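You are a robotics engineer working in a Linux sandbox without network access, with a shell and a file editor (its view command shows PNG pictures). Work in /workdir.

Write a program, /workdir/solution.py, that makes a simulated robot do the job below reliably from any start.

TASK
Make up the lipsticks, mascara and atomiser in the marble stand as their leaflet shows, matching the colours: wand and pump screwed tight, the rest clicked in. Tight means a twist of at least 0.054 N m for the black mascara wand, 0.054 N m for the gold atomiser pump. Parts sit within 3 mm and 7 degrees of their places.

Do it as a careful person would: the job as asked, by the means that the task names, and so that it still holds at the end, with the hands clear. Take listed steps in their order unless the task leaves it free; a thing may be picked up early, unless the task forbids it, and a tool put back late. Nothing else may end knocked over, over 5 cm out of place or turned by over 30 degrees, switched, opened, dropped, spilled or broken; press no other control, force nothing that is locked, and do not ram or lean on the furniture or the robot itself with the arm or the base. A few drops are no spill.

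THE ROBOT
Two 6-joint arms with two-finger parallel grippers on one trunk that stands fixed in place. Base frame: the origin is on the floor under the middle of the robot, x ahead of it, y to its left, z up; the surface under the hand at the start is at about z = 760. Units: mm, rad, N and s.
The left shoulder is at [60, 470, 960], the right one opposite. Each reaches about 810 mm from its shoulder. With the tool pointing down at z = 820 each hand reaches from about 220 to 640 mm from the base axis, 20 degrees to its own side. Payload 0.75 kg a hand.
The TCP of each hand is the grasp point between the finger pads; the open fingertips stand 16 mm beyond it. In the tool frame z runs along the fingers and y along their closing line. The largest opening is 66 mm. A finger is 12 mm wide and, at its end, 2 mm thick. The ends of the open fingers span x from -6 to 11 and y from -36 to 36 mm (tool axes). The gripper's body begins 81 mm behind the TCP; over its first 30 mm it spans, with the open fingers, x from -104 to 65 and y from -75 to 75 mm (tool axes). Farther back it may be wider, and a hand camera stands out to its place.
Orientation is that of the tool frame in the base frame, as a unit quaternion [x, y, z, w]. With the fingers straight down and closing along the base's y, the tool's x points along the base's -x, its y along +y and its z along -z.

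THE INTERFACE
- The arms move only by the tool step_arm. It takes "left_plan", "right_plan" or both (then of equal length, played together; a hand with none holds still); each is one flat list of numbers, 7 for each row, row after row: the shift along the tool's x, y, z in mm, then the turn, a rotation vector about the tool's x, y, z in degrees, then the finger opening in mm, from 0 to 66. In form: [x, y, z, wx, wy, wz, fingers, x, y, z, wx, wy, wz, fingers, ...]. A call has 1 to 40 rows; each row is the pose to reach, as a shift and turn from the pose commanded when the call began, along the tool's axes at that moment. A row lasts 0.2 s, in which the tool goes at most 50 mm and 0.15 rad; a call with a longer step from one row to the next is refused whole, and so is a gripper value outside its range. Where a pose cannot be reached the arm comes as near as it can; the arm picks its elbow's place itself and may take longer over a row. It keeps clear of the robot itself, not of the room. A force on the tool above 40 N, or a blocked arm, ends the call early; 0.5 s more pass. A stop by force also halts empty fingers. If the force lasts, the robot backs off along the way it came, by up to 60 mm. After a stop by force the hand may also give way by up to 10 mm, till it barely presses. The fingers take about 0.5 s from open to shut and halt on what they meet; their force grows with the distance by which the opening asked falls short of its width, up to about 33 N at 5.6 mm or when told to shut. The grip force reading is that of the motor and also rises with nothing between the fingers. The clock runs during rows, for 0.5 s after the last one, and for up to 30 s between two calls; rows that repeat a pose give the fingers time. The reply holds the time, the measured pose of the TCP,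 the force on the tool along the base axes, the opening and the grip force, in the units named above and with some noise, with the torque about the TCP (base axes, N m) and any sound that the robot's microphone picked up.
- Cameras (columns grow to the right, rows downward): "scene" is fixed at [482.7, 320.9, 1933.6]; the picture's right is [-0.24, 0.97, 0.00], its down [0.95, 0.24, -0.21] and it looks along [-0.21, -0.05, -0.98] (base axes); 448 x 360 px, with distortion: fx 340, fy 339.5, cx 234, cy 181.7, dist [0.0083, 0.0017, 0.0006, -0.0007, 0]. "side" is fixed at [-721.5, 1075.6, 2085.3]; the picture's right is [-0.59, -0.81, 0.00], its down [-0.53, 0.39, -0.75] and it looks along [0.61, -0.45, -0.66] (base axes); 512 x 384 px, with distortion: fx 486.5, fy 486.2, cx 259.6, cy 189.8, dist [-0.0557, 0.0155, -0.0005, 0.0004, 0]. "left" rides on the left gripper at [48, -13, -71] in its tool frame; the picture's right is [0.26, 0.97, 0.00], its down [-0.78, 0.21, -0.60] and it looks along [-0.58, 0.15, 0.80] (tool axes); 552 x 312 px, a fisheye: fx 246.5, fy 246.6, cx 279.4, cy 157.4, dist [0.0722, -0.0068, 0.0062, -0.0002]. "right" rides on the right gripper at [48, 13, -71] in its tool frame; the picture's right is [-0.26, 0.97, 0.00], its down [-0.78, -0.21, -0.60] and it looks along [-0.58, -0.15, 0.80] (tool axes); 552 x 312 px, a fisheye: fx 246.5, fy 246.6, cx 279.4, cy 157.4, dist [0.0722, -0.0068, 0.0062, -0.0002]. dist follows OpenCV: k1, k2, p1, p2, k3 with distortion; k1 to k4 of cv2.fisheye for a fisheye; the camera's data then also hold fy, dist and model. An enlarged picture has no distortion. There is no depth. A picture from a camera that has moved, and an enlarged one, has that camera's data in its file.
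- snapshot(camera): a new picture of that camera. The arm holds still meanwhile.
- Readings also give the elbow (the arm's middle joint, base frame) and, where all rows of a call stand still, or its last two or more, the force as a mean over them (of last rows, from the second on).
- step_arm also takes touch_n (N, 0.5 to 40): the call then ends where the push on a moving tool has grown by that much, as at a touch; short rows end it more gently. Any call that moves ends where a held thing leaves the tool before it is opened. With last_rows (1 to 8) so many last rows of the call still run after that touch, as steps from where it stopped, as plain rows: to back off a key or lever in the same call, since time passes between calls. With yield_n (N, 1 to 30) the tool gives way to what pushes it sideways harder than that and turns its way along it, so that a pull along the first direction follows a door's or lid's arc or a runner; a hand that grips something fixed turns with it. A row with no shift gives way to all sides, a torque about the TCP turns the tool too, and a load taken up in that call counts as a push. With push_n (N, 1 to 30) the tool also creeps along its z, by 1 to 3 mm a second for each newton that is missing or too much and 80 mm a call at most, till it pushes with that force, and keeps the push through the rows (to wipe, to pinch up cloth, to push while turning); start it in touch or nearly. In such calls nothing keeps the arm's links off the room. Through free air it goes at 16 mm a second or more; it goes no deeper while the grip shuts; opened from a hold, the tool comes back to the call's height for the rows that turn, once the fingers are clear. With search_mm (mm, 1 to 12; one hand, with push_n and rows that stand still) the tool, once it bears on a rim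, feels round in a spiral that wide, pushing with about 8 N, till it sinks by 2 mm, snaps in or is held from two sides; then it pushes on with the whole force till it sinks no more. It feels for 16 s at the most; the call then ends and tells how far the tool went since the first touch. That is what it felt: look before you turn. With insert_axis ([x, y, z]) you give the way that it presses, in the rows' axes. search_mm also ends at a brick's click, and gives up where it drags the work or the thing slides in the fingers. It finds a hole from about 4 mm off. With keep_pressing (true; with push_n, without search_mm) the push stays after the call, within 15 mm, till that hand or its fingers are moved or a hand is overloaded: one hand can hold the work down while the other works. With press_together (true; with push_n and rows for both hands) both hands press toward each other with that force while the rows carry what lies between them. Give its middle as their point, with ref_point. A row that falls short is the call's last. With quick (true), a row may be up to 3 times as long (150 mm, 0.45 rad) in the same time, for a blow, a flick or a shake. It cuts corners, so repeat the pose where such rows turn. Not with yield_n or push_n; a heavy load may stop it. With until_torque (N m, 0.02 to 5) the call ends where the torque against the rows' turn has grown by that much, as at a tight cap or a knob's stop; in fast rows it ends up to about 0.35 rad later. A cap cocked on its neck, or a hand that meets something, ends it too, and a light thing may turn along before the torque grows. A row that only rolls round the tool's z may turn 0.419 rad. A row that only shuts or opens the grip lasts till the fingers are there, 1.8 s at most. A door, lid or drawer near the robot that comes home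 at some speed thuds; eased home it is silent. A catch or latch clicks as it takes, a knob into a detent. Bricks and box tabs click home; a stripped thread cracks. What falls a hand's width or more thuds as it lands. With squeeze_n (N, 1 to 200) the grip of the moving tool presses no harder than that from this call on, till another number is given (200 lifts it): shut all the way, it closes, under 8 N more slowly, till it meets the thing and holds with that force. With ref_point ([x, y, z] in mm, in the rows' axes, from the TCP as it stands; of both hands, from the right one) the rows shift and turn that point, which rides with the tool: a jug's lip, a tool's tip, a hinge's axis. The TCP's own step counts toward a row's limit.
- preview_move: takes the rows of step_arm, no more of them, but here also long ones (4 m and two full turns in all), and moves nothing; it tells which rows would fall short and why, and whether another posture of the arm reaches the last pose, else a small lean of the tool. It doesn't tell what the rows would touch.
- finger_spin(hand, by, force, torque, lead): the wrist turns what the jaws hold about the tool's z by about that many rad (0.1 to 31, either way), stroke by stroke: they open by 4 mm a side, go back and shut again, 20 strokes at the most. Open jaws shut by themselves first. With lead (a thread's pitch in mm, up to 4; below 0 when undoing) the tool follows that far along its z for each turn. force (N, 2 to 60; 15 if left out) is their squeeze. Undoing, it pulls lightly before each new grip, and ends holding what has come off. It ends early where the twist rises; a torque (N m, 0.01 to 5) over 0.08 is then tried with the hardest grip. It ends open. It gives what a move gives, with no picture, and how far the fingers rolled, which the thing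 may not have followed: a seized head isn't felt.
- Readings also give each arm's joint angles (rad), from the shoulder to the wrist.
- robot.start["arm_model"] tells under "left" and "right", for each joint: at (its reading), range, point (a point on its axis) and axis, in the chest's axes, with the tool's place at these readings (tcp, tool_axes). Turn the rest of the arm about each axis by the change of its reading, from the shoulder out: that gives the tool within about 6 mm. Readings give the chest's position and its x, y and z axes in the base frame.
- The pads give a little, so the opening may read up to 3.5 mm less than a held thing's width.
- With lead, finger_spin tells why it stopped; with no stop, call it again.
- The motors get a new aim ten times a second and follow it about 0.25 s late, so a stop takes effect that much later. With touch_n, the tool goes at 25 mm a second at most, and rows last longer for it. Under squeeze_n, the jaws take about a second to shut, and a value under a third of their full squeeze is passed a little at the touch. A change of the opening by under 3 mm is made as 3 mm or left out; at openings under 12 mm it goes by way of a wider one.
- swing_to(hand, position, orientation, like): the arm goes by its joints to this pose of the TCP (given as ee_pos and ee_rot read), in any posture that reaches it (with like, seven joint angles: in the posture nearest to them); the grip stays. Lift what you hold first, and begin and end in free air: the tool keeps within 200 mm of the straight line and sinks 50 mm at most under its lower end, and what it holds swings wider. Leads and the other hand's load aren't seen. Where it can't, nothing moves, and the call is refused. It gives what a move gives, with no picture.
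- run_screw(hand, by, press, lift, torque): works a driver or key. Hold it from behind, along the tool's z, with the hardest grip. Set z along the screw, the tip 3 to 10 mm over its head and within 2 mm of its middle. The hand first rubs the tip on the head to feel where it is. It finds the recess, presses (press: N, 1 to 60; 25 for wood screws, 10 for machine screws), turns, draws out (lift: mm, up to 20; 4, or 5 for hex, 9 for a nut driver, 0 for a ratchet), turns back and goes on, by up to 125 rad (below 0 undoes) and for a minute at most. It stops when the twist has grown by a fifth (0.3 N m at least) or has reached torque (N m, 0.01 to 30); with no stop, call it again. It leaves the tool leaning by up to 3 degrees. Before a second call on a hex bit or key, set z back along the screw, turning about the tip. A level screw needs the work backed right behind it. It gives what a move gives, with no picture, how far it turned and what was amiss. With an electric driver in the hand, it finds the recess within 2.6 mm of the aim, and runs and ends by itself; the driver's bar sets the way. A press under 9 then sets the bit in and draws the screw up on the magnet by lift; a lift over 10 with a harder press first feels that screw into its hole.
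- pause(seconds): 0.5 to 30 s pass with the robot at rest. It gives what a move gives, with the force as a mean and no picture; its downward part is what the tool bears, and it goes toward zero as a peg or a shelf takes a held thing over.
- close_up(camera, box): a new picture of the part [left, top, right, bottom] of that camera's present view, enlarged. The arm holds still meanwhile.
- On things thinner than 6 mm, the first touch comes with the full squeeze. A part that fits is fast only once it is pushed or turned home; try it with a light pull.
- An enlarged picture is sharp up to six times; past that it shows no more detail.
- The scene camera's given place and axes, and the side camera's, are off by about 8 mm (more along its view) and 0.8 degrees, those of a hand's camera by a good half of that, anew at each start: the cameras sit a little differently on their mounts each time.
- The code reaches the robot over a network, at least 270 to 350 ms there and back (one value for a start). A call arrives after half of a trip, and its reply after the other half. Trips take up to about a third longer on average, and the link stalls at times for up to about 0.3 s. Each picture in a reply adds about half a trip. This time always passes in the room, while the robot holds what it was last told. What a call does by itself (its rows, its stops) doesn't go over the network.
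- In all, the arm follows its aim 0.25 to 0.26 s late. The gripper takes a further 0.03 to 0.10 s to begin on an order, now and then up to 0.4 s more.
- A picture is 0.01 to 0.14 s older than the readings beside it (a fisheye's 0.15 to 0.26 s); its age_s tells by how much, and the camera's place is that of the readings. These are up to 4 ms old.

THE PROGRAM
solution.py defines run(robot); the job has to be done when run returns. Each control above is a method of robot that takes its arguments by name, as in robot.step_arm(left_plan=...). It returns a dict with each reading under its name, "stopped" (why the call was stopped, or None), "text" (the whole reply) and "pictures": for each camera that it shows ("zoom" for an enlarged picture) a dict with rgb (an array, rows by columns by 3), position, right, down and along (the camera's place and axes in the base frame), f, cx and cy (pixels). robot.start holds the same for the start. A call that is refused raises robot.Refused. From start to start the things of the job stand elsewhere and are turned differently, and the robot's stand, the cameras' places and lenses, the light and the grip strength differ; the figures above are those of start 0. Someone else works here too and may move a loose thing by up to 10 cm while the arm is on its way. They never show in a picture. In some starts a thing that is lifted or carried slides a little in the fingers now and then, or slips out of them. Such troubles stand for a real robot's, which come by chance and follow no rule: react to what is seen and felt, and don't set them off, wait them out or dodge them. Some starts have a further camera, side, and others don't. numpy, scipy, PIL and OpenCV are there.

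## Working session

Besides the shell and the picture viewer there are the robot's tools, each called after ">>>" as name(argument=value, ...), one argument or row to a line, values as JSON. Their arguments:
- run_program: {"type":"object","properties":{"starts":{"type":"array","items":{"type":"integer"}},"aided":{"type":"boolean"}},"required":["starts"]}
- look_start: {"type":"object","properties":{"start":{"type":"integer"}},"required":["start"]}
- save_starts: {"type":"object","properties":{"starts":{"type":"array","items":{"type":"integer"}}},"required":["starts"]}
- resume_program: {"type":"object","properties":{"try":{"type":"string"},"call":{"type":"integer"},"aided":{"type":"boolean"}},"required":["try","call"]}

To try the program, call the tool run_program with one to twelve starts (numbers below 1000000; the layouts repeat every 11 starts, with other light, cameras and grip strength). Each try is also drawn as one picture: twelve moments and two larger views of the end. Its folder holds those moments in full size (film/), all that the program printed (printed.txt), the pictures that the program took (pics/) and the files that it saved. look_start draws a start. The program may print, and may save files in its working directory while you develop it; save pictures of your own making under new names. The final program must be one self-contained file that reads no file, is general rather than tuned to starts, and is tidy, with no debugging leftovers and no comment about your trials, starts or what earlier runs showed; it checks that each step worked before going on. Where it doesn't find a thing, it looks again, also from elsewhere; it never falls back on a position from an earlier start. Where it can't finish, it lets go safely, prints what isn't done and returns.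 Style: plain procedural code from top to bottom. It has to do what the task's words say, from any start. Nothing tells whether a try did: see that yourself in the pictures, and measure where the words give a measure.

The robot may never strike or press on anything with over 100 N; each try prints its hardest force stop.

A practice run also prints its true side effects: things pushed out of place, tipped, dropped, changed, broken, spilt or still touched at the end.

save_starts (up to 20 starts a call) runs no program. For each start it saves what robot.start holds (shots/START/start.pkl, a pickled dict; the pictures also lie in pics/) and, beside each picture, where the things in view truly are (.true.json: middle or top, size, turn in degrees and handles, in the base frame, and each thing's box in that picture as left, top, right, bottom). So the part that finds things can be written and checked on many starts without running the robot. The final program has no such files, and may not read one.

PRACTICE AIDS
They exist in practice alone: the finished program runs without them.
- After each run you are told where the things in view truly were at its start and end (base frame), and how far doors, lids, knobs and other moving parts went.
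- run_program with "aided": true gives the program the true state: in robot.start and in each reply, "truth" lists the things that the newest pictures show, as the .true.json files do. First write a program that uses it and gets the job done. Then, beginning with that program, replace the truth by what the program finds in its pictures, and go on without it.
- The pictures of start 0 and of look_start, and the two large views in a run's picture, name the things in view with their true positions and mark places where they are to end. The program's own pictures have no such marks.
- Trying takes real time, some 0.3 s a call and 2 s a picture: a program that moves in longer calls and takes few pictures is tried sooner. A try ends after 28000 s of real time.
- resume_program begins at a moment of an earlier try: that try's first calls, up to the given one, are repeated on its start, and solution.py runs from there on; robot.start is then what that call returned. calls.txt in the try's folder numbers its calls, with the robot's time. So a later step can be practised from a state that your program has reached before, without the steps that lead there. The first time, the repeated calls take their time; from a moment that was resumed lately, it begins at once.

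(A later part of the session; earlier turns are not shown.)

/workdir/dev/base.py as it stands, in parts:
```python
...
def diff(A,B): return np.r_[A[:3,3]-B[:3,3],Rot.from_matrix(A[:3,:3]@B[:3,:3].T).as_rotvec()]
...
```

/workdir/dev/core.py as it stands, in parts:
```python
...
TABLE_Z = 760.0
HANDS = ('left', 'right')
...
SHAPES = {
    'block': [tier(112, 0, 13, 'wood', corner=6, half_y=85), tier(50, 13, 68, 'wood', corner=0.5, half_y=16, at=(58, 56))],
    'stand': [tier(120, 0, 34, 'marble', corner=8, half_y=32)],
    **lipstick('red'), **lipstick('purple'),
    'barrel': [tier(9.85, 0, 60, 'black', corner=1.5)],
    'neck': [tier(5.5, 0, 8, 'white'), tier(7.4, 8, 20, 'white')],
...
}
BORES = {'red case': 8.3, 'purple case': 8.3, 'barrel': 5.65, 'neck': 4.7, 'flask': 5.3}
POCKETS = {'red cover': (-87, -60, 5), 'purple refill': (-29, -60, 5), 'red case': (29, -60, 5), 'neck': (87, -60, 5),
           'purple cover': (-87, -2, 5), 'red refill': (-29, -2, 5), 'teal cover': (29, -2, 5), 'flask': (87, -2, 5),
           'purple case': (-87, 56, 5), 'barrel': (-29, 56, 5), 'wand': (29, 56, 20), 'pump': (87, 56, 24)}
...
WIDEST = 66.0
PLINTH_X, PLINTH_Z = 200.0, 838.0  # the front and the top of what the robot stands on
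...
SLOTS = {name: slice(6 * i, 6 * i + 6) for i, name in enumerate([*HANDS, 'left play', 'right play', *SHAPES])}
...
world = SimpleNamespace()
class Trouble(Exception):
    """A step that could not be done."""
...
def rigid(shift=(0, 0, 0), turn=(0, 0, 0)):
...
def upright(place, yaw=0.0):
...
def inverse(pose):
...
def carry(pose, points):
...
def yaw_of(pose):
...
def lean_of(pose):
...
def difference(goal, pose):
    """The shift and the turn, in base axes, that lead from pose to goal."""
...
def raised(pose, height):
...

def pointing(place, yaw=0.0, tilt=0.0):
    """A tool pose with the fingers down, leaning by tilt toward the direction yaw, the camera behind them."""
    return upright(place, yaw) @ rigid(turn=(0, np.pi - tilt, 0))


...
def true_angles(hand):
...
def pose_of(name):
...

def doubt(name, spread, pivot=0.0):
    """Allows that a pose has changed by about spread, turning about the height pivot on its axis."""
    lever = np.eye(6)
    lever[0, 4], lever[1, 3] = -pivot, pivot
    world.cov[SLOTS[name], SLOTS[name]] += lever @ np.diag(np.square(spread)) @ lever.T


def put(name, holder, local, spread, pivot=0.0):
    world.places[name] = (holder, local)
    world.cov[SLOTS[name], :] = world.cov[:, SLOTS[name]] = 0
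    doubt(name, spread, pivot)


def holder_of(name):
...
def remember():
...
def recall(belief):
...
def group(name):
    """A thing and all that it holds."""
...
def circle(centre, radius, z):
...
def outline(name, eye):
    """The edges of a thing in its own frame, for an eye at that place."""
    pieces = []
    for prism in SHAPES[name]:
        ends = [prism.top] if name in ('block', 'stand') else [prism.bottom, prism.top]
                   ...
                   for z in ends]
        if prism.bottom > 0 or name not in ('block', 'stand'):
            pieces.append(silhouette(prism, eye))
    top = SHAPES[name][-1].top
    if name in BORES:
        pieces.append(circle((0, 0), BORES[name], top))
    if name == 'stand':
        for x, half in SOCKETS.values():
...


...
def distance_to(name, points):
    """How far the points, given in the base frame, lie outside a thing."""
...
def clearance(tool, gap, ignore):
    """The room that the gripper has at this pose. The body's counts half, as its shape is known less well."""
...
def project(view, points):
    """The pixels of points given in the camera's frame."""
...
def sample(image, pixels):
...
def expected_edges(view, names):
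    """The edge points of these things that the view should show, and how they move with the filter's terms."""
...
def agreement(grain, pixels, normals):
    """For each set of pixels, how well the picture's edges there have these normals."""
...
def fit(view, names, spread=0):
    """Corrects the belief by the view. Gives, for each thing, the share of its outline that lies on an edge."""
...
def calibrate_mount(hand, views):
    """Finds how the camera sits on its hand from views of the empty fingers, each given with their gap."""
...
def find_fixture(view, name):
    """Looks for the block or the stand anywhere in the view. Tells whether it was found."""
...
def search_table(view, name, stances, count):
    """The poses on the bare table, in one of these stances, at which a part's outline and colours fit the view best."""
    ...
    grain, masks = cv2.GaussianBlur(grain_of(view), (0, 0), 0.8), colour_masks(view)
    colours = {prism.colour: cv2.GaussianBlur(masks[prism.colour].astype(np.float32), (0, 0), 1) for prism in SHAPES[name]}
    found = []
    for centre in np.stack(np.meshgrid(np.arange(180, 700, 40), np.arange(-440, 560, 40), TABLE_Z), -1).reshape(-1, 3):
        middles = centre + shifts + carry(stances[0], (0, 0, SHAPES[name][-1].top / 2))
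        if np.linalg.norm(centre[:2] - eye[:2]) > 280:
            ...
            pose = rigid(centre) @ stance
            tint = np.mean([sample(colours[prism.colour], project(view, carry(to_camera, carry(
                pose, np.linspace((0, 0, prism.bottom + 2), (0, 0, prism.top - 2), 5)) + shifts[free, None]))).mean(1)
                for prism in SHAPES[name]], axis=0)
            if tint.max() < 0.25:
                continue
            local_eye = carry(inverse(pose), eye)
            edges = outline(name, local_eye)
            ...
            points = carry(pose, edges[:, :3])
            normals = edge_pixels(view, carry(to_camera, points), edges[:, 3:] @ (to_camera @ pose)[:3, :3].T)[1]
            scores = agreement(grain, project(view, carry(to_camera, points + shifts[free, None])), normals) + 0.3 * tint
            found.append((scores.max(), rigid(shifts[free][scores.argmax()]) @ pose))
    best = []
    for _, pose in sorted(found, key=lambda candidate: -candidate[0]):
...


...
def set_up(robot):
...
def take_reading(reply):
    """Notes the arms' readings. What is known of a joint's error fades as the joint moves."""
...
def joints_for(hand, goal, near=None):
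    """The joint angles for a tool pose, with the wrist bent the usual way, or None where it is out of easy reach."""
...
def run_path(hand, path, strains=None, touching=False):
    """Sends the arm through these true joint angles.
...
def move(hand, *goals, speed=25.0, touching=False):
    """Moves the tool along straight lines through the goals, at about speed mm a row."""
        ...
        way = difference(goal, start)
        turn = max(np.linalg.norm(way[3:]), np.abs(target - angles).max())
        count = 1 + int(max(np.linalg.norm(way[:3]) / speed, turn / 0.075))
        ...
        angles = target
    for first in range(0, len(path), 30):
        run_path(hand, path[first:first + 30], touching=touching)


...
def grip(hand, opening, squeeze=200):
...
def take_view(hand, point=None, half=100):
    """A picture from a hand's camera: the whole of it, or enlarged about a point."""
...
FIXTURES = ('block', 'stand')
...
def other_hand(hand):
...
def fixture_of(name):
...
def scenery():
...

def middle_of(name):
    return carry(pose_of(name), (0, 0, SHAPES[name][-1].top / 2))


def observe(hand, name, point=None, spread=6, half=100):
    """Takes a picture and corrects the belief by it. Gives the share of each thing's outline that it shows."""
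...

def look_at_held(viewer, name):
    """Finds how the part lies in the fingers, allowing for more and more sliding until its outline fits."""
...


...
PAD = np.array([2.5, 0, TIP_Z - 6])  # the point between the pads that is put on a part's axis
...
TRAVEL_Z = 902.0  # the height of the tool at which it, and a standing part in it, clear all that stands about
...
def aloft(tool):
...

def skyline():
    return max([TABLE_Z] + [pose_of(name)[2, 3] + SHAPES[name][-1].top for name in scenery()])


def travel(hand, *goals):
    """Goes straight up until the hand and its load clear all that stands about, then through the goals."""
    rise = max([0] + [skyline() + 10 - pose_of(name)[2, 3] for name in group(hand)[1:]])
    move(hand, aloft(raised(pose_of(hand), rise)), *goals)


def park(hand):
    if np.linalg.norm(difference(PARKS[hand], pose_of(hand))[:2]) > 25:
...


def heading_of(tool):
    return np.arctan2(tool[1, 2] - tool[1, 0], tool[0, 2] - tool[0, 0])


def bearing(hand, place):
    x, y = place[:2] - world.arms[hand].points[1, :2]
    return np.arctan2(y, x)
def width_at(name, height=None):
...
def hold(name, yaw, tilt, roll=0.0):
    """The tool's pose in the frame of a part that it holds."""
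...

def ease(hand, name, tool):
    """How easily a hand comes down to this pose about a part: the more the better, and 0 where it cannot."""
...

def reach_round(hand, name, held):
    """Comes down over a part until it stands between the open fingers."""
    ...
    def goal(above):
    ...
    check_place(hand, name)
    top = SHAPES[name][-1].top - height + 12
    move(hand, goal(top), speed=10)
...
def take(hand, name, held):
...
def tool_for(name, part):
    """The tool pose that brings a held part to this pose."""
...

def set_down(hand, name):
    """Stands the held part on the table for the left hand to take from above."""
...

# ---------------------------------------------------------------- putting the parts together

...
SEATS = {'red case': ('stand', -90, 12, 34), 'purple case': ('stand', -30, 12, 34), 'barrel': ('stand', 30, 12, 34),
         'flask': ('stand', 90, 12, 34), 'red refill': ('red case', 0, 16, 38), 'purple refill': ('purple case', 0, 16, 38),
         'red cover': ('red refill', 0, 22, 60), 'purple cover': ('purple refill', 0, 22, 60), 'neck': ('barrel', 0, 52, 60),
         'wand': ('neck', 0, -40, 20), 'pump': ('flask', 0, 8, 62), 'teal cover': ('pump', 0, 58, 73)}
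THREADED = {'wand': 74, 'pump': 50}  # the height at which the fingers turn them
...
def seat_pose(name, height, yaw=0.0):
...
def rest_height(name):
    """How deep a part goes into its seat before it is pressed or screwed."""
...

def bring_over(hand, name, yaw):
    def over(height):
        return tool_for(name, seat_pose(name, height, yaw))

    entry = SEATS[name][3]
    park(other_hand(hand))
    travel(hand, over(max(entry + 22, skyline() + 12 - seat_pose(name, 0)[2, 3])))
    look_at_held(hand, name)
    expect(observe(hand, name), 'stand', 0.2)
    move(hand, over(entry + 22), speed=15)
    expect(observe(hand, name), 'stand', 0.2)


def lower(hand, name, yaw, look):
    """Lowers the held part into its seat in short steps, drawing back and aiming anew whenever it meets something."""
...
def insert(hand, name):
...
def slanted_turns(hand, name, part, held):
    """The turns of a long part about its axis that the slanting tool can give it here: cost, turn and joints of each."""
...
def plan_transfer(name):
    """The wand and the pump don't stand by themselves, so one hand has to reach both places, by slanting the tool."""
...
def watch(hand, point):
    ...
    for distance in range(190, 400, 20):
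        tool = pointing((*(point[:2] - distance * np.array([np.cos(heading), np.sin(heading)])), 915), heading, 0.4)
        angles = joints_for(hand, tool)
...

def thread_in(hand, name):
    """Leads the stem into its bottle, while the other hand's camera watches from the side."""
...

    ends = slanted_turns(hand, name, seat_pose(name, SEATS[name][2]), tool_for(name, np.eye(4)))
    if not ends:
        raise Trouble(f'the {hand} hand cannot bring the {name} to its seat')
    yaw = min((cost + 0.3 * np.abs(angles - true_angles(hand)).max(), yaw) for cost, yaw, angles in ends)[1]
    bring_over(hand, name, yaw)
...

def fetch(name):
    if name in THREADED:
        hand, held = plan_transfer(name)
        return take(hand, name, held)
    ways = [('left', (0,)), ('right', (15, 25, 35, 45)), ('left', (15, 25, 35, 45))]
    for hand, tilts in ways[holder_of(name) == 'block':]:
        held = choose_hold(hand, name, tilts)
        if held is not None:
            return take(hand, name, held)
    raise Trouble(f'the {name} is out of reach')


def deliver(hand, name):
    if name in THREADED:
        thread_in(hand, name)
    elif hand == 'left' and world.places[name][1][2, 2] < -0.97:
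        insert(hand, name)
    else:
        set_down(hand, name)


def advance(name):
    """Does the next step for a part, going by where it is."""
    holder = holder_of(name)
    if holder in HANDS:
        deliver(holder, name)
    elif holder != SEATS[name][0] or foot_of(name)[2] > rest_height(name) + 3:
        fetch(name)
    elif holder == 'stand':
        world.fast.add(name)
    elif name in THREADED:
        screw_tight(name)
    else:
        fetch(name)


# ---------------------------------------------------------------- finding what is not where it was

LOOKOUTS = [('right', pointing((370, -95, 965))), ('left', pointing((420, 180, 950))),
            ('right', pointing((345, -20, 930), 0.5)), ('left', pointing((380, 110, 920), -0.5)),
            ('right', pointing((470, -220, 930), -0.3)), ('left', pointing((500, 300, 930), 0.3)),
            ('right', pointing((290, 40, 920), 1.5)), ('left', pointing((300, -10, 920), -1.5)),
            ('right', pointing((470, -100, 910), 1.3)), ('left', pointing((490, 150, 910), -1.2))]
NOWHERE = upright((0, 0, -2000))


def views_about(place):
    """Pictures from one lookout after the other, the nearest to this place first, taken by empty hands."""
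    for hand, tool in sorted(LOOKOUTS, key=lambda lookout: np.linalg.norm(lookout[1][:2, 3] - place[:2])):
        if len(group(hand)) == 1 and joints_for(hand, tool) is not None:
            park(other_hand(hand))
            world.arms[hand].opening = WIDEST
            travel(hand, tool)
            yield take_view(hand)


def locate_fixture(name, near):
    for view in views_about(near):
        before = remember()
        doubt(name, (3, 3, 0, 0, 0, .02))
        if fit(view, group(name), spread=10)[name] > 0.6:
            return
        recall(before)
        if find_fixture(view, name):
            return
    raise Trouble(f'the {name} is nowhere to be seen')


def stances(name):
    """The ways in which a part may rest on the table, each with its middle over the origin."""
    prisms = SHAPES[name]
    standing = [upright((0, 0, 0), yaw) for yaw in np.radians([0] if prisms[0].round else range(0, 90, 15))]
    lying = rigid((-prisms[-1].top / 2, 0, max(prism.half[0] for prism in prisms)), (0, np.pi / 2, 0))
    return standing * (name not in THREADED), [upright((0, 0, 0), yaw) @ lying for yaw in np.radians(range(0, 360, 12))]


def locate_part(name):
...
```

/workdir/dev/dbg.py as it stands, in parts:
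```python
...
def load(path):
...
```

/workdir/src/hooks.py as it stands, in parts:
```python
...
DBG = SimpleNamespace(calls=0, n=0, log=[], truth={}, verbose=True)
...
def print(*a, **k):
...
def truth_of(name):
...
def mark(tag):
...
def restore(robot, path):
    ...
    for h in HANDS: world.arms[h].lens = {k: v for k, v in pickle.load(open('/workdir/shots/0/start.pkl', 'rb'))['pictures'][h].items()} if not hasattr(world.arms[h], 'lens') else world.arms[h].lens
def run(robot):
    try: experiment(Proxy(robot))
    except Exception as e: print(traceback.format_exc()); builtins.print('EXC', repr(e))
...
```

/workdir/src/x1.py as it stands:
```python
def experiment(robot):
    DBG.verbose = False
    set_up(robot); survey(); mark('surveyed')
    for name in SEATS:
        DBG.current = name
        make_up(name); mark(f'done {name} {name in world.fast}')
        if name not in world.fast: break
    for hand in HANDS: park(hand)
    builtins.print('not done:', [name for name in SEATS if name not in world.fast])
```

```bash
cd /workdir/src; python3 - <<'E'
def sub(s, a, b, count=1):
    assert a in s, a
    return s.replace(a, b) if count == 0 else s.replace(a, b, count)
def between(s, a, b, new):
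    i = s.index(a); j = s.index(b, i); return s[:i] + new + s[j:]

p='10_head.py'; s=open(p).read()
s=sub(s,"BORES = {'red case': 8.3, 'purple case': 8.3, 'barrel': 5.65, 'neck': 4.7, 'flask': 5.3}",
"""BORES = {'red case': (8.3, 38), 'purple case': (8.3, 38), 'barrel': (5.65, 60), 'neck': (4.7, 20), 'flask': (5.3, 62),
         'red cover': (8.2, 0), 'purple cover': (8.2, 0), 'teal cover': (6.6, 0)}  # the radius and height of each mouth""")
open(p,'w').write(s)

p='20_geometry.py'; s=open(p).read()
s=sub(s,"def put(name, holder",'''def loosen(name, shift, turn):
    """Allows that a thing, standing or lying, has slid and turned on the table by about so much."""
    east, north, up = pose_of(name)[:3, :3]
    modes = np.array([[*east * shift, 0, 0, 0], [*north * shift, 0, 0, 0],
                      [*np.cross((0, 0, length_of(name) / 2), up) * turn, *up * turn]])
    world.cov[SLOTS[name], SLOTS[name]] += modes.T @ modes


def put(name, holder''')
s=sub(s,"def doubt(name, spread",'''def length_of(name):
    return SHAPES[name][-1].top


def girth_of(name):
    return max(prism.half[0] for prism in SHAPES[name])


def middle_of(name):
    return carry(pose_of(name), (0, 0, length_of(name) / 2))


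def heights_of(name):
    """The heights of a thing's lowest and highest point."""
    ends = carry(pose_of(name), [(0, 0, 0), (0, 0, length_of(name))])[:, 2]
    return np.sort(ends) + np.array([-1, 1]) * girth_of(name) * np.sin(lean_of(pose_of(name)))


def doubt(name, spread''')
s=sub(s,"def pointing(",'''def direction(heading):
    return np.array([np.cos(heading), np.sin(heading), 0])


def pointing(''')
open(p,'w').write(s)

p='30_shapes.py'; s=open(p).read()
s=sub(s,"""    top = SHAPES[name][-1].top
    if name in BORES:
        pieces.append(circle((0, 0), BORES[name], top))
""","""    top = length_of(name)
    if name in BORES:
        pieces.append(circle((0, 0), *BORES[name]))
""")
open(p,'w').write(s)

p='40_vision.py'; s=open(p).read()
s=sub(s,"carry(stances[0], (0, 0, SHAPES[name][-1].top / 2))","carry(stances[0], (0, 0, length_of(name) / 2))")
s=between(s,"            tint = np.mean([sample(colours","            local_eye =","""            tint = np.mean([sample(colours[prism.colour], project(view, carry(to_camera, carry(
                pose, np.linspace((0, 0, prism.bottom + 2), (0, 0, prism.top - 2), 5)) + shifts[free, None]))).mean(1)
                for prism in prisms], axis=0)
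            if tint.max() < 0.25:
                continue
""")
s=sub(s,"""    colours = {prism.colour: cv2.GaussianBlur(masks[prism.colour].astype(np.float32), (0, 0), 1) for prism in SHAPES[name]}
""","""    prisms = [prism for prism in SHAPES[name] if prism.colour != 'white' and prism.half[0] > 4] or SHAPES[name]
    colours = {prism.colour: cv2.GaussianBlur(masks[prism.colour].astype(np.float32), (0, 0), 1) for prism in prisms}
""")
s=sub(s,"[:, 3:] @ (to_camera @ pose)[:3, :3].T)[1]\n            scores = agreement(grain, project(view, carry(to_camera, points + shifts[free, None])), normals) + 0.3 * tint\n",
"[:, 3:] @ (to_camera @ pose)[:3, :3].T)[1]\n            scores = agreement(grain, project(view, carry(to_camera, points + shifts[free, None])), normals)\n            scores += 0.3 * tint - (tint < 0.25)\n")
open(p,'w').write(s)

p='50_motion.py'; s=open(p).read()
s=sub(s,"turn = max(np.linalg.norm(way[3:]), np.abs(target - angles).max())","turn = max(np.linalg.norm(way[3:]), np.abs(target - angles).max(), 0.8 * np.abs(target - angles)[3:].sum())")
s=sub(s,"""    for first in range(0, len(path), 30):
        run_path(hand, path[first:first + 30], touching=touching)""","""    while path:
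        turns = np.abs(np.diff([true_angles(hand), *path[:30]], axis=0)).sum(1).cumsum()
        count = max(1, np.sum(turns < 3))  # the rows of one call may not add up to half a turn
        run_path(hand, path[:count], touching=touching)
        path = path[count:]""")
s=sub(s,", 0.8 * np.abs(target - angles)[3:].sum())",")")
open(p,'w').write(s)

p='60_steps.py'; s=open(p).read()
s=between(s,"def middle_of(name)","def look_at_held",'''def observe(hand, name, point=None, spread=6, half=100, needed=None):
    """Takes a picture and corrects the belief by it. What is needed has to show where it is believed to be."""
    view, before = take_view(hand, point, half), remember()
    shares = fit(view, [*(other for other in scenery() if other != name), name], spread)
    if needed and shares[needed] < 0.4:
        recall(before)
        raise Trouble(f'the {needed} is not where it was')


def check_place(hand, name):
    """Makes sure by a picture that a part is still where it was."""
    if fixture_of(name):
        return observe(hand, name, needed=fixture_of(name))
    view = take_view(hand)
    fit(view, scenery(), spread=6)
    before = remember()
    loosen(name, 3, .05)
    if fit(view, [name], spread=15)[name] < 0.2:
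        recall(before)
        raise Trouble(f'the {name} is not where it was')


''')
s=between(s,"def skyline()","def park(",'''def skyline():
    return max([TABLE_Z] + [heights_of(name)[1] for name in scenery()])


def travel(hand, *goals):
    """Goes straight up until the hand and its load clear all that stands about, then through the goals."""
    rise = max([0] + [skyline() + 10 - heights_of(name)[0] for name in group(hand)[1:]])
    move(hand, aloft(raised(pose_of(hand), rise)), *goals)


''')
s=between(s,"def ease(","def reach_round",'''def ease(hand, name, tool, least=0):
    """How easily a hand comes down to this pose about a part: the more the better, and 0 where it cannot."""
    low = joints_for(hand, tool)
    high = None if low is None else joints_for(hand, aloft(tool), low)
    if high is None or min(low[4], high[4]) < 0.3 or np.abs(high - low).max() > 1:
        return 0
    room = clearance(tool, width_at(name) + 14, [name])
    return (room > least) * (min(room, 5) + 4 * min(low[2], 1) + 2 * min(low[4], high[4], 0.6))


def choose_hold(hand, name, tilts):
    """The best way for this hand to take a standing part, or None where it cannot."""
    part, options, heading = pose_of(name), [], 0.5 if hand == 'right' else -0.3
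    for tilt in np.radians(tilts):
        for yaw in np.radians(np.arange(0, 360, 30 if SHAPES[name][0].round else 90)):
            score = ease(hand, name, part @ hold(name, yaw, tilt))
            if score:
                options.append((score + np.cos(yaw + yaw_of(part) - heading) - 6 * tilt, yaw, tilt))
    return hold(name, *max(options)[1:]) if options else None


def free_spots(name):
    """Free places on the table that both hands reach, well back from its edge; the best come first."""
    spots = np.array([(x, y, TABLE_Z + 5) for x in range(280, 400, 10) for y in range(-60, 200, 10)], float)
    room = np.min([distance_to(other, spots) for other in SHAPES if holder_of(other) == 'table' and other != name], axis=0)
    right, left = (np.linalg.norm(spots[:, :2] - world.arms[hand].points[1, :2], axis=1) for hand in ('right', 'left'))
    order = np.argsort(10 * (45 - room).clip(0) + 5 * (right - 590).clip(0) + 5 * (left - 555).clip(0) - spots[:, 0])
    chosen = []
    for spot in spots[order][room[order] > 25] - (0, 0, 5):
        if all(np.linalg.norm(spot - other) > 30 for other in chosen):
            chosen.append(spot)
    return chosen[:8]


def standing_place(hand, name, held, least=0):
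    """Where on the table, and turned how, this hand can stand a part that it holds so; None where it cannot."""
    for spot in free_spots(name):
        options = []
        for yaw in np.radians(np.arange(0, 360, 15)):
            tool = upright(spot, yaw) @ held
            score = ease(hand, name, tool, least)
            if score:
                options.append((score + np.cos(joints_for(hand, tool)[5]), yaw))
        if options:
            return upright(spot, max(options)[1])
    return None


''')
s=sub(s,"top = SHAPES[name][-1].top - height + 12","top = heights_of(name)[1] - carry(goal(0), PAD)[2] + 12")
s=between(s,"def set_down(","# ---------------------------------------------------------------- putting",'''def set_down(hand, name, part):
    """Puts the held part on the table in this pose."""
    park(other_hand(hand))
    move(hand, aloft(pose_of(hand)), aloft(tool_for(name, part)), raised(tool_for(name, part), 25))
    look_at_held(hand, name)
    observe(hand, name)
    move(hand, raised(tool_for(name, part), 8), speed=8)
    move(hand, raised(tool_for(name, part), -1.5), speed=3, touching=True)
    print('set down', difference(part, pose_of(name)))
    put(name, 'table', rigid((*difference(pose_of(name), part)[:2], -TABLE_Z)) @ part, (.1, .1, .1, .002, .002, .03))
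    loosen(name, 2, .05)
    grip(hand, width_at(name) + 14)
    move(hand, raised(pose_of(hand), 45), speed=10)
    check_place(hand, name)


# ---------------------------------------------------------------- picking up a part that has fallen over

def lying(name, up=(-1, 0, 0)):
    """A part on its side with its middle over the origin, its top toward x and this direction of its own frame up."""
    pose = rigid((-length_of(name) / 2, 0, girth_of(name)))
    pose[:3, :3] = (0, 0, 1), np.cross(up, (0, 0, 1)), up
    return pose


def lying_holds(name, part, tilts):
    """The hands and holds, best first, with which a part that lies so can be taken at these angles to its axis."""
    options, rise = [], max(0, 10 - girth_of(name))
    for hand in HANDS:
        for rank, tilt in enumerate(np.radians(tilts)):
            for turn in (0, np.pi):
                tool = raised(part @ hold(name, np.arctan2(-part[2, 1], -part[2, 0]), tilt, turn), rise)
                score = ease(hand, name, tool)
                if score:
                    options.append((0.3 * rank - score, len(options), hand, inverse(part) @ tool))
    return [option[2:] for option in sorted(options)]


def plan_righting(name, part):
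    """A hand and a slanting hold with which a part that lies so can be taken and then turned upright; or None."""
    for hand, held in lying_holds(name, part, (55, 50, 45, 60, 40, 65)):
        if (slanted_turns(hand, name, seat_pose(name, SEATS[name][2]), held) if name in THREADED
                else standing_place(hand, name, held, least=2) is not None):
            return hand, held
    return None


def lying_place(hand, name, held):
    """Where this hand can lay a part that it holds so, such that it can be turned upright from there; or None."""
    up = -held[:3, 2] * (1, 1, 0) / np.linalg.norm(held[:2, 2])
    for spot in free_spots(name)[:4]:
        for swerve in np.radians((30, 0, 60, -30, 90)):
            part = upright(spot, bearing('left', spot) + swerve) @ lying(name, up)
            room = min(distance_to(fixture, carry(part, [(0, 0, 0), (0, 0, length_of(name))])).min() for fixture in FIXTURES)
            if room > 18 and ease(hand, name, part @ held, least=-2) and plan_righting(name, part):
                return part
    return None


def pick_up(name):
    """Takes a lying part at a slant to turn it upright, or else from straight above to lay it down more handily."""
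    plans = [plan_righting(name, pose_of(name)), *lying_holds(name, pose_of(name), (90, 80, 100))]
    if not any(plans):
        raise Trouble(f'the {name} lies out of reach')
    hand, held = next(filter(None, plans))
    print('pick up', name, hand, np.degrees(np.arccos(-held[2, 2])).round(), held[2, 0].round(2))
    take(hand, name, held)
    park(hand)


''')
s=between(s,"def bring_over","def lower(",'''def bring_over(hand, name, yaw):
    def over(height):
        return tool_for(name, seat_pose(name, height, yaw))

    entry = SEATS[name][3]
    park(other_hand(hand))
    travel(hand, over(max(entry + 22, skyline() + 12 - seat_pose(name, 0)[2, 3])))
    look_at_held(hand, name)
    observe(hand, name, needed='stand')
    move(hand, over(entry + 22), speed=15)
    observe(hand, name, needed='stand')


''')
s=sub(s,"""        tool = pointing((*(point[:2] - distance * np.array([np.cos(heading), np.sin(heading)])), 915), heading, 0.4)""",
"""        tool = pointing((*(point - distance * direction(heading))[:2], 915), heading, 0.4)""")
s=sub(s,"""    ends = slanted_turns(hand, name, seat_pose(name, SEATS[name][2]), tool_for(name, np.eye(4)))
    if not ends:
        raise Trouble(f'the {hand} hand cannot bring the {name} to its seat')
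""","")
s=sub(s,"def thread_in(hand, name):","def thread_in(hand, name, ends):")
s=between(s,"def fetch(name)","def advance(",'''def fetch(name):
    if lean_of(pose_of(name)) > 0.5:
        return pick_up(name)
    if name in THREADED:
        hand, held = plan_transfer(name)
        return take(hand, name, held)
    ways = [('left', (0,)), ('right', (15, 25, 35, 45)), ('left', (15, 25, 35, 45))]
    for hand, tilts in ways[holder_of(name) == 'block':]:
        held = choose_hold(hand, name, tilts)
        if held is not None:
            return take(hand, name, held)
    raise Trouble(f'the {name} is out of reach')


def put_on_table(hand, name):
    """Stands the held part on the table for the left hand to take from above, or lays it down if it cannot stand."""
    held = tool_for(name, np.eye(4))
    part = None if name in THREADED else standing_place(hand, name, held)
    if part is None:
        part = lying_place(hand, name, held)
    if part is None:
        raise Trouble(f'the {hand} hand finds no place for the {name}')
    set_down(hand, name, part)


def deliver(hand, name):
    held = tool_for(name, np.eye(4))
    ends = name in THREADED and held[2, 2] < -0.2 and slanted_turns(hand, name, seat_pose(name, SEATS[name][2]), held)
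    if ends:
        thread_in(hand, name, ends)
    elif hand == 'left' and held[2, 2] < -0.97:
        insert(hand, name)
    else:
        put_on_table(hand, name)


''')
s=between(s,"def heading_of","def bearing",'''def heading_of(tool):
    """The way that an upright tool's camera looks."""
    return np.arctan2(-tool[1, 0], -tool[0, 0])


''')
open(p,'w').write(s)

open('70_job.py','w').write('''# ---------------------------------------------------------------- finding what is not where it was

NOWHERE = upright((0, 0, -2000))


def look_toward(hand, place, heading, back, height):
    """Brings an empty hand to where its camera sees a place from this side. Tells whether it could."""
    tool = pointing((*(place - back * direction(heading))[:2], height), heading)
    if len(group(hand)) > 1 or tool[0, 3] < PLINTH_X or joints_for(hand, tool) is None:
        return False
    park(other_hand(hand))
    world.arms[hand].opening = WIDEST
    travel(hand, tool)
    return True


def views_about(place):
    """Pictures of what lies about a place, from one side after the other."""
    for swerve, back, height in ((0, 110, 945), (-1, 50, 915), (1, 50, 915), (0, -20, 915)):
        for hand in HANDS if place[1] > 0 else HANDS[::-1]:
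            if look_toward(hand, place, bearing(hand, place) + swerve, back, height):
                yield take_view(hand)


def locate_fixture(name, near):
    for view in views_about(near):
        before = remember()
        loosen(name, 3, .02)
        if fit(view, group(name), spread=10)[name] > 0.6:
            return
        recall(before)
        if find_fixture(view, name):
            return
    raise Trouble(f'the {name} is nowhere to be seen')


def suppose(name, holder, local):
    """Takes a part to rest about there, for a picture to bear out."""
    if holder == 'table':
        put(name, holder, local, (.2, .2, .2, .015, .015, .01), length_of(name) / 2)
        loosen(name, 3, .15)
    else:
        put(name, holder, local, (1, 1, 2.5, .02, .02, .03))


def likely_places(view, name):
    """A part's pocket, its seat, and where the view shows something like it standing or lying on the table."""
    standing = [upright((0, 0, 0), yaw) for yaw in np.radians([0] if SHAPES[name][0].round else range(0, 90, 15))]
    fallen = [upright((0, 0, 0), yaw) @ lying(name) for yaw in np.radians(range(0, 360, 12))]
    poses = search_table(view, name, fallen, 3) + ([] if name in THREADED else search_table(view, name, standing, 3))
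    return [('block', upright(POCKETS[name])), (SEATS[name][0], upright((SEATS[name][1], 0, rest_height(name)))),
            *(('table', raised(pose, -TABLE_Z)) for pose in poses)]


def tell_ends(name):
    """Looks at each end of a lying part, and turns it end for end if that fits the pictures better."""
    flip, lead = rigid((0, 0, length_of(name)), (np.pi, 0, 0)), 0
    along = np.arctan2(*pose_of(name)[1::-1, 2])
    for heading in (along, along + np.pi):
        hand = next((hand for swerve in (0, 0.4, -0.4, 0.8, -0.8) for back in (110, 60) for hand in HANDS
                     if look_toward(hand, middle_of(name), heading + swerve, back, TRAVEL_Z)), None)
        if hand:
            observe(hand, name)
            view, local, before = take_view(hand, middle_of(name), 30 + length_of(name) // 2), world.places[name][1], remember()
            for sign, pose in ((1, local), (-1, local @ flip)):
                suppose(name, 'table', pose)
                share = fit(view, [name], spread=5)[name]
                lead += sign * (share - 0.4) * len(expected_edges(view, [name]).pixels)
                print('  end', sign, round(share, 2), len(expected_edges(view, [name]).pixels), round(lead, 1))
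                recall(before)
    if lead < 0:
        suppose(name, 'table', world.places[name][1] @ flip)


def locate_part(name):
    """Looks for a part from several sides, and checks the likeliest places in enlarged pictures."""
    near, last = middle_of(name), world.places[name]
    put(name, 'table', NOWHERE, np.ones(6))
    for view in views_about(near):
        fit(view, scenery(), spread=8)
        before, rough, close = remember(), [], [(0, None)]
        for holder, local in likely_places(view, name):
            suppose(name, holder, local)
            rough.append((fit(view, [name])[name], remember()))
            recall(before)
        for share, belief in sorted(rough, key=lambda tried: -tried[0])[:3]:
            if share > 0.2 and close[-1][0] < 0.6:
                recall(belief)
                suppose(name, *world.places[name])
                close.append((fit(take_view(view['hand'], middle_of(name), 60), [name], spread=5)[name], remember()))
                print('  candidate', holder_of(name), middle_of(name), round(lean_of(pose_of(name)), 1), round(share, 2), round(close[-1][0], 2))
        share, belief = max(close, key=lambda tried: tried[0])
        recall(belief if share > 0.45 else before)
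        if share > 0.45:
            return tell_ends(name) if lean_of(pose_of(name)) > 0.5 else None
    suppose(name, *last)
    if last[0] == 'table':
        raise Trouble(f'the {name} is nowhere to be seen')


def regroup(name, search):
    """After a mishap: draws the hands up, and finds out anew where things are."""
    take_reading(world.robot.pause(seconds=1))
    for hand, arm in world.arms.items():
        if holder_of(name) == hand and arm.gap < 5:
            put(name, 'table', upright((*middle_of(name)[:2], 0)), np.ones(6))
        if holder_of(name) != hand:
            grip(hand, arm.gap + 16)
        travel(hand)
    for fixture in FIXTURES:
        locate_fixture(fixture, middle_of(fixture))
    if holder_of(name) == 'table' or search and holder_of(name) not in HANDS and name not in world.fast:
        locate_part(name)
        print('found', name, holder_of(name), middle_of(name), pose_of(name)[:3, 2], truth_of(name))


# ---------------------------------------------------------------- the job

LOOKOUTS = {'block': ('right', pointing((370, -95, 965)), pointing((345, -20, 930), 0.5)),
            'stand': ('left', pointing((420, 180, 950)), pointing((380, 110, 920), -0.5))}


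def survey():
    """Finds how the cameras sit, where the block and the stand are, and with these how far the joints' readings err."""
    for hand, first, _ in LOOKOUTS.values():
        move(hand, first, speed=30)
    for hand in HANDS:
        views = []
        for opening in (22, 44, 66):
            grip(hand, opening)
            views.append((take_view(hand), world.arms[hand].gap))
        calibrate_mount(hand, views)
    for fixture, (hand, first, _) in LOOKOUTS.items():
        if not find_fixture(take_view(hand), fixture):
            locate_fixture(fixture, first[:3, 3] + (60, 0, 0))
    for fixture, (hand, _, second) in LOOKOUTS.items():
        park(other_hand(hand))
        travel(hand, second)
        view = take_view(hand)
        fit(view, group(fixture), spread=10)
        fit(view, scenery(), spread=20)


def attempt(step, *arguments):
    """Does a step and tells whether it worked."""
    try:
        step(*arguments)
    except (Trouble, world.robot.Refused) as trouble:
        print(f'Trouble: {trouble}')
        return False
    return True


def make_up(name):
    """Takes a part from wherever it is to its seat, going on from what is seen after each mishap."""
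    mishaps = 0
    for _ in range(20):
        if name in world.fast:
            return
        if not attempt(advance, name):
            mishaps += 1
            mark(f'mishap {name}')
            if mishaps > 4 or not any(attempt(regroup, name, mishaps > 1) for _ in range(2)):
                return


def free_hands(name):
    """Puts away a part that could not be fitted, and draws the hands back."""
    if holder_of(name) in HANDS:
        attempt(put_on_table, holder_of(name), name)
    for hand, arm in world.arms.items():
        if holder_of(name) == hand:
            put(name, 'table', NOWHERE, np.ones(6))
        attempt(grip, hand, arm.gap + 16)
        attempt(park, hand)


def run(robot):
    set_up(robot)
    if attempt(survey) or attempt(survey):
        mark('surveyed')
        for name, (holder, *_) in SEATS.items():
            if holder == 'stand' or holder in world.fast:
                make_up(name)
                mark(f'done {name} {name in world.fast}')
                if name not in world.fast:
                    free_hands(name)
    for hand in HANDS:
        attempt(park, hand)
    left = [name for name in SEATS if name not in world.fast]
    print('Not done: ' + ', '.join(left) if left else 'All parts are in their places.')
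''')

p='hooks.py'; s=open(p).read()
s=sub(s,"def run(robot):\n    try:","_run = run\n_make_up = make_up\ndef make_up(name):\n    DBG.current = name; _make_up(name)\ndef run(robot):\n    DBG.verbose = False\n    try:")
open(p,'w').write(s)
open('x1.py','w').write('''def experiment(robot):
    _run(robot)
    builtins.print('not done:', [name for name in SEATS if name not in world.fast])
''')
E
sed -i 's/half = take_view/XX/' 70_job.py; cat > x2.py <<'E'
def experiment(robot):
    restore(robot,'029_start7/state_391.pkl'); DBG.calls=418
    take_reading(robot.start)
    for h in HANDS: world.arms[h].lead=np.zeros(6)
    world.arms['left'].opening=world.arms['right'].opening=36
    name='purple cover'; DBG.current=name
    put(name,'table',upright((299,69,0)),np.ones(6))
    regroup(name, False); mark('found')
    for i in range(7):
        if name not in world.fast: advance(name); mark(f'{name} {holder_of(name)}'); print(truth_of(name))
E
./build.sh hooks.py x2.py; cd ..; python3 -c "import solution"; python3 -m pyflakes dev/core.py 2>/dev/null | head; grep -n "expect(" src/*.py
```

```text
(no output)
```

>>> resume_program(
  try="029_start7",
  call=418,
  aided=true,
)

```text
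start 7: the program ran to its end; ended at 840 s after 77 calls; force stops 0; side effects: none; picture: runs/030_start7/film.png
truly, at the start (base frame, mm): marble stand middle [475.0, 176.0, 777.0], turned -105.0 degrees; red lipstick case middle [326.0, -118.0, 784.0], turned -85.0 degrees; purple lipstick case middle [430.0, 9.0, 784.0], turned -85.0 degrees; black mascara barrel middle [436.0, -49.0, 795.0], turned -85.0 degrees; teal atomiser flask middle [389.0, -170.0, 796.0], turned -85.0 degrees; red lipstick refill middle [378.0, -54.0, 795.0], turned -85.0 degrees; purple lipstick refill middle [320.0, -60.0, 795.0], turned -85.0 degrees; red lipstick cover middle [315.0, -2.0, 786.0], turned -85.0 degrees; purple lipstick cover middle [372.0, 3.0, 786.0], turned -85.0 degrees; white mascara neck middle [331.0, -175.0, 775.0], turned -85.0 degrees; black mascara wand middle [441.0, -107.0, 825.0], turned -85.0 degrees; gold atomiser pump middle [447.0, -164.0, 820.0], turned -85.0 degrees; teal atomiser cover middle [383.0, -112.0, 776.0], turned -85.0 degrees; refill block middle [383.0, -83.0, 794.0], turned -85.0 degrees
truly, at the end (base frame, mm): marble stand middle [475.0, 176.0, 777.0], turned -105.0 degrees; red lipstick case middle [498.0, 262.0, 791.0], turned -15.0 degrees; purple lipstick case middle [482.0, 205.0, 791.0], turned -105.0 degrees; black mascara barrel middle [467.0, 147.0, 802.0], turned -15.0 degrees; teal atomiser flask middle [452.0, 88.0, 803.0], turned -15.0 degrees; red lipstick refill middle [498.0, 262.0, 818.0], turned -41.0 degrees; purple lipstick refill middle [482.0, 205.0, 818.0], turned -44.0 degrees; red lipstick cover middle [498.0, 262.0, 832.0], turned -35.0 degrees; purple lipstick cover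 middle [482.0, 205.0, 832.0], turned -80.0 degrees; white mascara neck middle [331.0, -177.0, 775.0], turned -84.0 degrees; black mascara wand middle [440.0, -107.0, 825.0], turned -84.0 degrees; gold atomiser pump middle [446.0, -165.0, 820.0], turned -84.0 degrees; teal atomiser cover middle [383.0, -113.0, 776.0], turned -84.0 degrees; refill block middle [382.0, -84.0, 794.0], turned -84.0 degrees; slim lipstick cap middle [736.0, 157.0, 828.0], turned 170.0 degrees; lipstick cap middle [737.0, 181.0, 816.0], turned 172.0 degrees
```

```bash
cd /workdir/runs; d=$(ls -d 030*); cut -c1-170 $d/dbg.txt | head -120
```

```text
  fit 1 #426 right z1.0 pump(5) all 0.84 own 0.68 B 0.95 S -1.00 moved [ 0.85 -0.6  -0.55] [-0.08 -0.03 -0.02]
  fit 2 #429 left z1.0 barrel(8) all 0.74 own 0.87 B -1.00 S 0.85 moved [-0.58 -0.09 -0.31] [-0.01  0.05 -0.04]
  fit 3 #431 left z1.0 barrel(13) all 0.80 own 0.00 B 0.93 S 0.95 moved [ 0.74 -0.21 -0.07] [-0.11 -0.02  0.02]
  fit 4 #431 left z1.0 purple cover(1) all 0.07 own 0.07 B -1.00 S -1.00 moved [ 0.01 -0.02 -0.02] [0.02 0.03 0.  ]
  fit 5 #431 left z1.0 purple cover(1) all 0.00 own 0.00 B -1.00 S -1.00 moved [0. 0. 0.] [-0. -0. -0.]
  fit 6 #431 left z1.0 purple cover(1) all 0.80 own 0.80 B -1.00 S -1.00 moved [0.03 2.58 0.33] [4.18 0.   0.01]
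  fit 7 #431 left z1.0 purple cover(1) all 0.88 own 0.88 B -1.00 S -1.00 moved [-0.    0.72 -0.28] [ 4.73  0.08 -0.01]
  fit 8 #431 left z1.0 purple cover(1) all 0.38 own 0.38 B -1.00 S -1.00 moved [ 0.01  2.6  -0.49] [ 9.81 -0.04 -0.02]
  fit 9 #431 left z1.0 purple cover(1) all 0.36 own 0.36 B -1.00 S -1.00 moved [ 1.23 -0.82 -0.  ] [ 0.   -0.12 -0.01]
  fit 10 #431 left z1.0 purple cover(1) all 0.24 own 0.24 B -1.00 S -1.00 moved [ 2.28 -0.32  0.02] [ 0.09 -0.01  0.18]
  fit 11 #431 left z1.0 purple cover(1) all 0.19 own 0.19 B -1.00 S -1.00 moved [-0.2   0.16  0.01] [-0.07  0.05 -0.04]
  fit 12 #432 left z2.1 purple cover(1) all 0.88 own 0.88 B -1.00 S -1.00 moved [-0.15 -0.53  0.59] [0.9 0.2 0. ]
  candidate table [350.72 120.2  771.22] 1.6 0.88 0.88
  fit 13 #435 left z1.0 purple cover(14) all 0.66 own 0.39 B 0.92 S 0.92 moved [-0.13 -0.8  -0.65] [-0.02  0.22 -0.11]
  fit 14 #436 left z2.3 purple cover(1) all 0.46 own 0.46 B -1.00 S -1.00 moved [-0.21  0.96  0.7 ] [-0.94  0.58  0.02]
  end 1 0.46 104 6.4
  fit 15 #436 left z2.3 purple cover(1) all 0.60 own 0.60 B -1.00 S -1.00 moved [ 0.14 -1.65 -0.64] [-0.94 -0.33 -0.02]
  end -1 0.6 80 -9.6
  fit 16 #439 left z1.0 purple cover(14) all 0.77 own 0.76 B 0.92 S 0.88 moved [0.19 0.93 0.52] [ 0.09 -0.14  0.06]
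  fit 17 #440 left z2.3 purple cover(1) all 0.79 own 0.79 B -1.00 S -1.00 moved [ 0.06 -0.42 -0.68] [-0.52 -0.24  0.01]
  end 1 0.79 80 21.4
  fit 18 #440 left z2.3 purple cover(1) all 0.63 own 0.63 B -1.00 S -1.00 moved [-0.13 -0.01  0.65] [-0.58  0.21 -0.01]
  end -1 0.63 104 -3.0
found purple cover table [350.4  120.58 771.37] [-0.58 -0.81  0.  ] [([347.0, 120.0, 771.0], 89)]
== MARK found call 440
pick up purple cover left 55.0 -0.82
  fit 19 #442 left z1.0 barrel(13) all 0.80 own 0.87 B 0.95 S 0.88 moved [ 0.37 -1.36  0.08] [-0.16 -0.02 -0.11]
  fit 20 #442 left z1.0 purple cover(1) all 0.70 own 0.70 B -1.00 S -1.00 moved [ 0.06 -0.63  0.3 ] [-0.1   0.08  0.  ]
  fit 21 #444 left z1.0 barrel(13) all 0.76 own 0.81 B 0.42 S 0.92 moved [ 0.66 -1.28  0.02] [-0.2  -0.07 -0.1 ]
  fit 22 #444 left z1.0 purple cover(1) all 0.92 own 0.92 B -1.00 S -1.00 moved [-0.04 -0.4   0.42] [-0.33 -0.01 -0.02]
  fit 23 #446 left z1.0 purple cover(14) all 0.77 own 0.86 B 0.08 S 0.90 moved [-0.24  0.36  0.16] [ 0.07 -0.15  0.05]
at grasp [ 0.03  1.15  0.87 -0.    0.    0.  ]
  fit 24 #451 left z1.5 purple cover(1) all 0.74 own 0.74 B -1.00 S -1.00 moved [-0.52  0.92  0.78] [-0.25 -0.44  0.03]
in hand [30.72 -0.18 26.9 ] 20.5
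== MARK purple cover left call 453
[([358.0, 303.0, 923.0], 53)]
  fit 25 #456 left z1.5 purple cover(1) all 0.68 own 0.68 B -1.00 S -1.00 moved [ 0.02  0.13 -0.06] [-0.11  0.01  0.07]
  fit 26 #457 left z1.0 purple cover(14) all 0.67 own 0.48 B 1.00 S 0.00 moved [-0.   -0.   -0.01] [ 0.02 -0.02 -0.01]
set down [ 0.9   0.72 -0.23 -0.   -0.01  0.  ]
  fit 27 #462 left z1.0 barrel(13) all 0.74 own 0.00 B 1.00 S 0.00 moved [-0.11  0.58 -0.15] [0.11 0.05 0.09]
  fit 28 #462 left z1.0 purple cover(1) all 0.59 own 0.59 B -1.00 S -1.00 moved [-1.88 -0.03  0.03] [-0.01 -0.01  0.08]
== MARK purple cover table call 462
[([297.0, 69.0, 782.0], 0)]
  fit 29 #465 left z1.0 barrel(13) all 0.85 own 0.00 B 1.00 S 0.75 moved [-1.34 -0.69 -1.26] [ 0.04  0.2  -0.11]
  fit 30 #465 left z1.0 purple cover(1) all 0.73 own 0.73 B -1.00 S -1.00 moved [2.21 0.29 0.12] [ 0.   -0.04  0.2 ]
  fit 31 #467 left z1.0 barrel(13) all 0.95 own 0.00 B 1.00 S 0.90 moved [0.02 0.13 0.52] [ 0.07 -0.   -0.05]
  fit 32 #467 left z1.0 purple cover(1) all 0.74 own 0.74 B -1.00 S -1.00 moved [-0.18  0.03  0.12] [ 0.   -0.04  0.43]
  fit 33 #469 left z1.0 purple cover(14) all 0.77 own 0.64 B 0.97 S 0.84 moved [ 0.14 -0.25 -0.02] [-0.04  0.   -0.06]
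at grasp [-0.54  0.68 -0.45  0.   -0.   -0.01]
  fit 34 #475 left z1.5 purple cover(1) all 0.80 own 0.80 B -1.00 S -1.00 moved [ 0.29 -0.17  1.32] [0.29 0.46 0.03]
in hand [ 3.17  0.29 40.02] 21.5
== MARK purple cover left call 475
[([295.0, 71.0, 843.0], 0)]
  fit 35 #477 left z1.5 purple cover(1) all 0.86 own 0.86 B -1.00 S -1.00 moved [-0.01 -0.01  0.03] [ 0.03 -0.04 -0.01]
  fit 36 #478 left z1.0 purple cover(14) all 0.70 own 0.72 B 0.98 S 0.79 moved [ 0.02  0.02 -0.05] [ 0.   -0.04  0.  ]
  fit 37 #480 left z1.0 purple cover(14) all 0.69 own 0.74 B 0.94 S 0.76 moved [ 0.02  0.01 -0.03] [ 0.   -0.03 -0.02]
== MARK hover purple cover call 480
  fit 38 #482 left z1.5 purple cover(14) all 0.58 own 0.79 B 0.00 S 0.61 moved [ 0.05 -0.03 -0.  ] [-0.02 -0.07  0.04]
  aimed purple cover [ 0.06 -0.37 63.1 ] 0.1
  lowered [-0.22 -0.24 54.16]
  lowered [-0.04 -0.34 45.79]
  lowered [-0.25 -0.08 36.89]
  lowered [-1.08 -0.19 27.4 ]
  lowered [-0.37 -0.16 23.66]
   #490 step_arm TEXT ['heard: snap']
  pushed 12 [-0.63  0.09 22.25] ['snap']
  fit 39 #495 left z1.3 purple cover(14) all 0.68 own 0.74 B 0.00 S 0.67 moved [ 0.19 -0.21  0.17] [ 0.31  0.18 -0.04]
seated purple cover [ 0.01 -0.08 22.06] [np.float64(0.74)] [([482.0, 205.0, 832.0], 0)]
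== MARK purple cover purple refill call 495
[([482.0, 205.0, 832.0], 0)]
```

```bash
cd /workdir/runs/030_start7; ls pics | head -30; python3 - <<'E'
import pickle,cv2,numpy as np
ims=[]
for n in (14,17,24,25):
    s,view,png,*_=pickle.load(open(f'fits/{n:03d}.pkl','rb')); im=cv2.imdecode(png,1)[:,:,::-1]; print(im.shape)
    ims.append(cv2.resize(im,(450,450)))
ims+= [cv2.resize(cv2.imread(f'fits/{n:03d}.jpg'),(450,450)) for n in (15,18,24,25)]
cv2.imwrite('/tmp/m.png',np.vstack([np.hstack(ims[:4]),np.hstack(ims[4:])]))
E
```

```text
469_left.json
469_left.png
478_right.json
478_right.png
481_left.json
481_left.png
483_left.json
483_left.png
484_zoom.json
484_zoom.png
487_left.json
487_left.png
488_zoom.json
488_zoom.png
491_left.json
491_left.png
492_zoom.json
492_zoom.png
495_left.json
495_left.png
497_left.json
497_left.png
499_left.json
499_left.png
504_zoom.json
504_zoom.png
509_zoom.json
509_zoom.png
510_left.json
510_left.png
(552, 552, 3)
(552, 552, 3)
(552, 552, 3)
(552, 552, 3)
```

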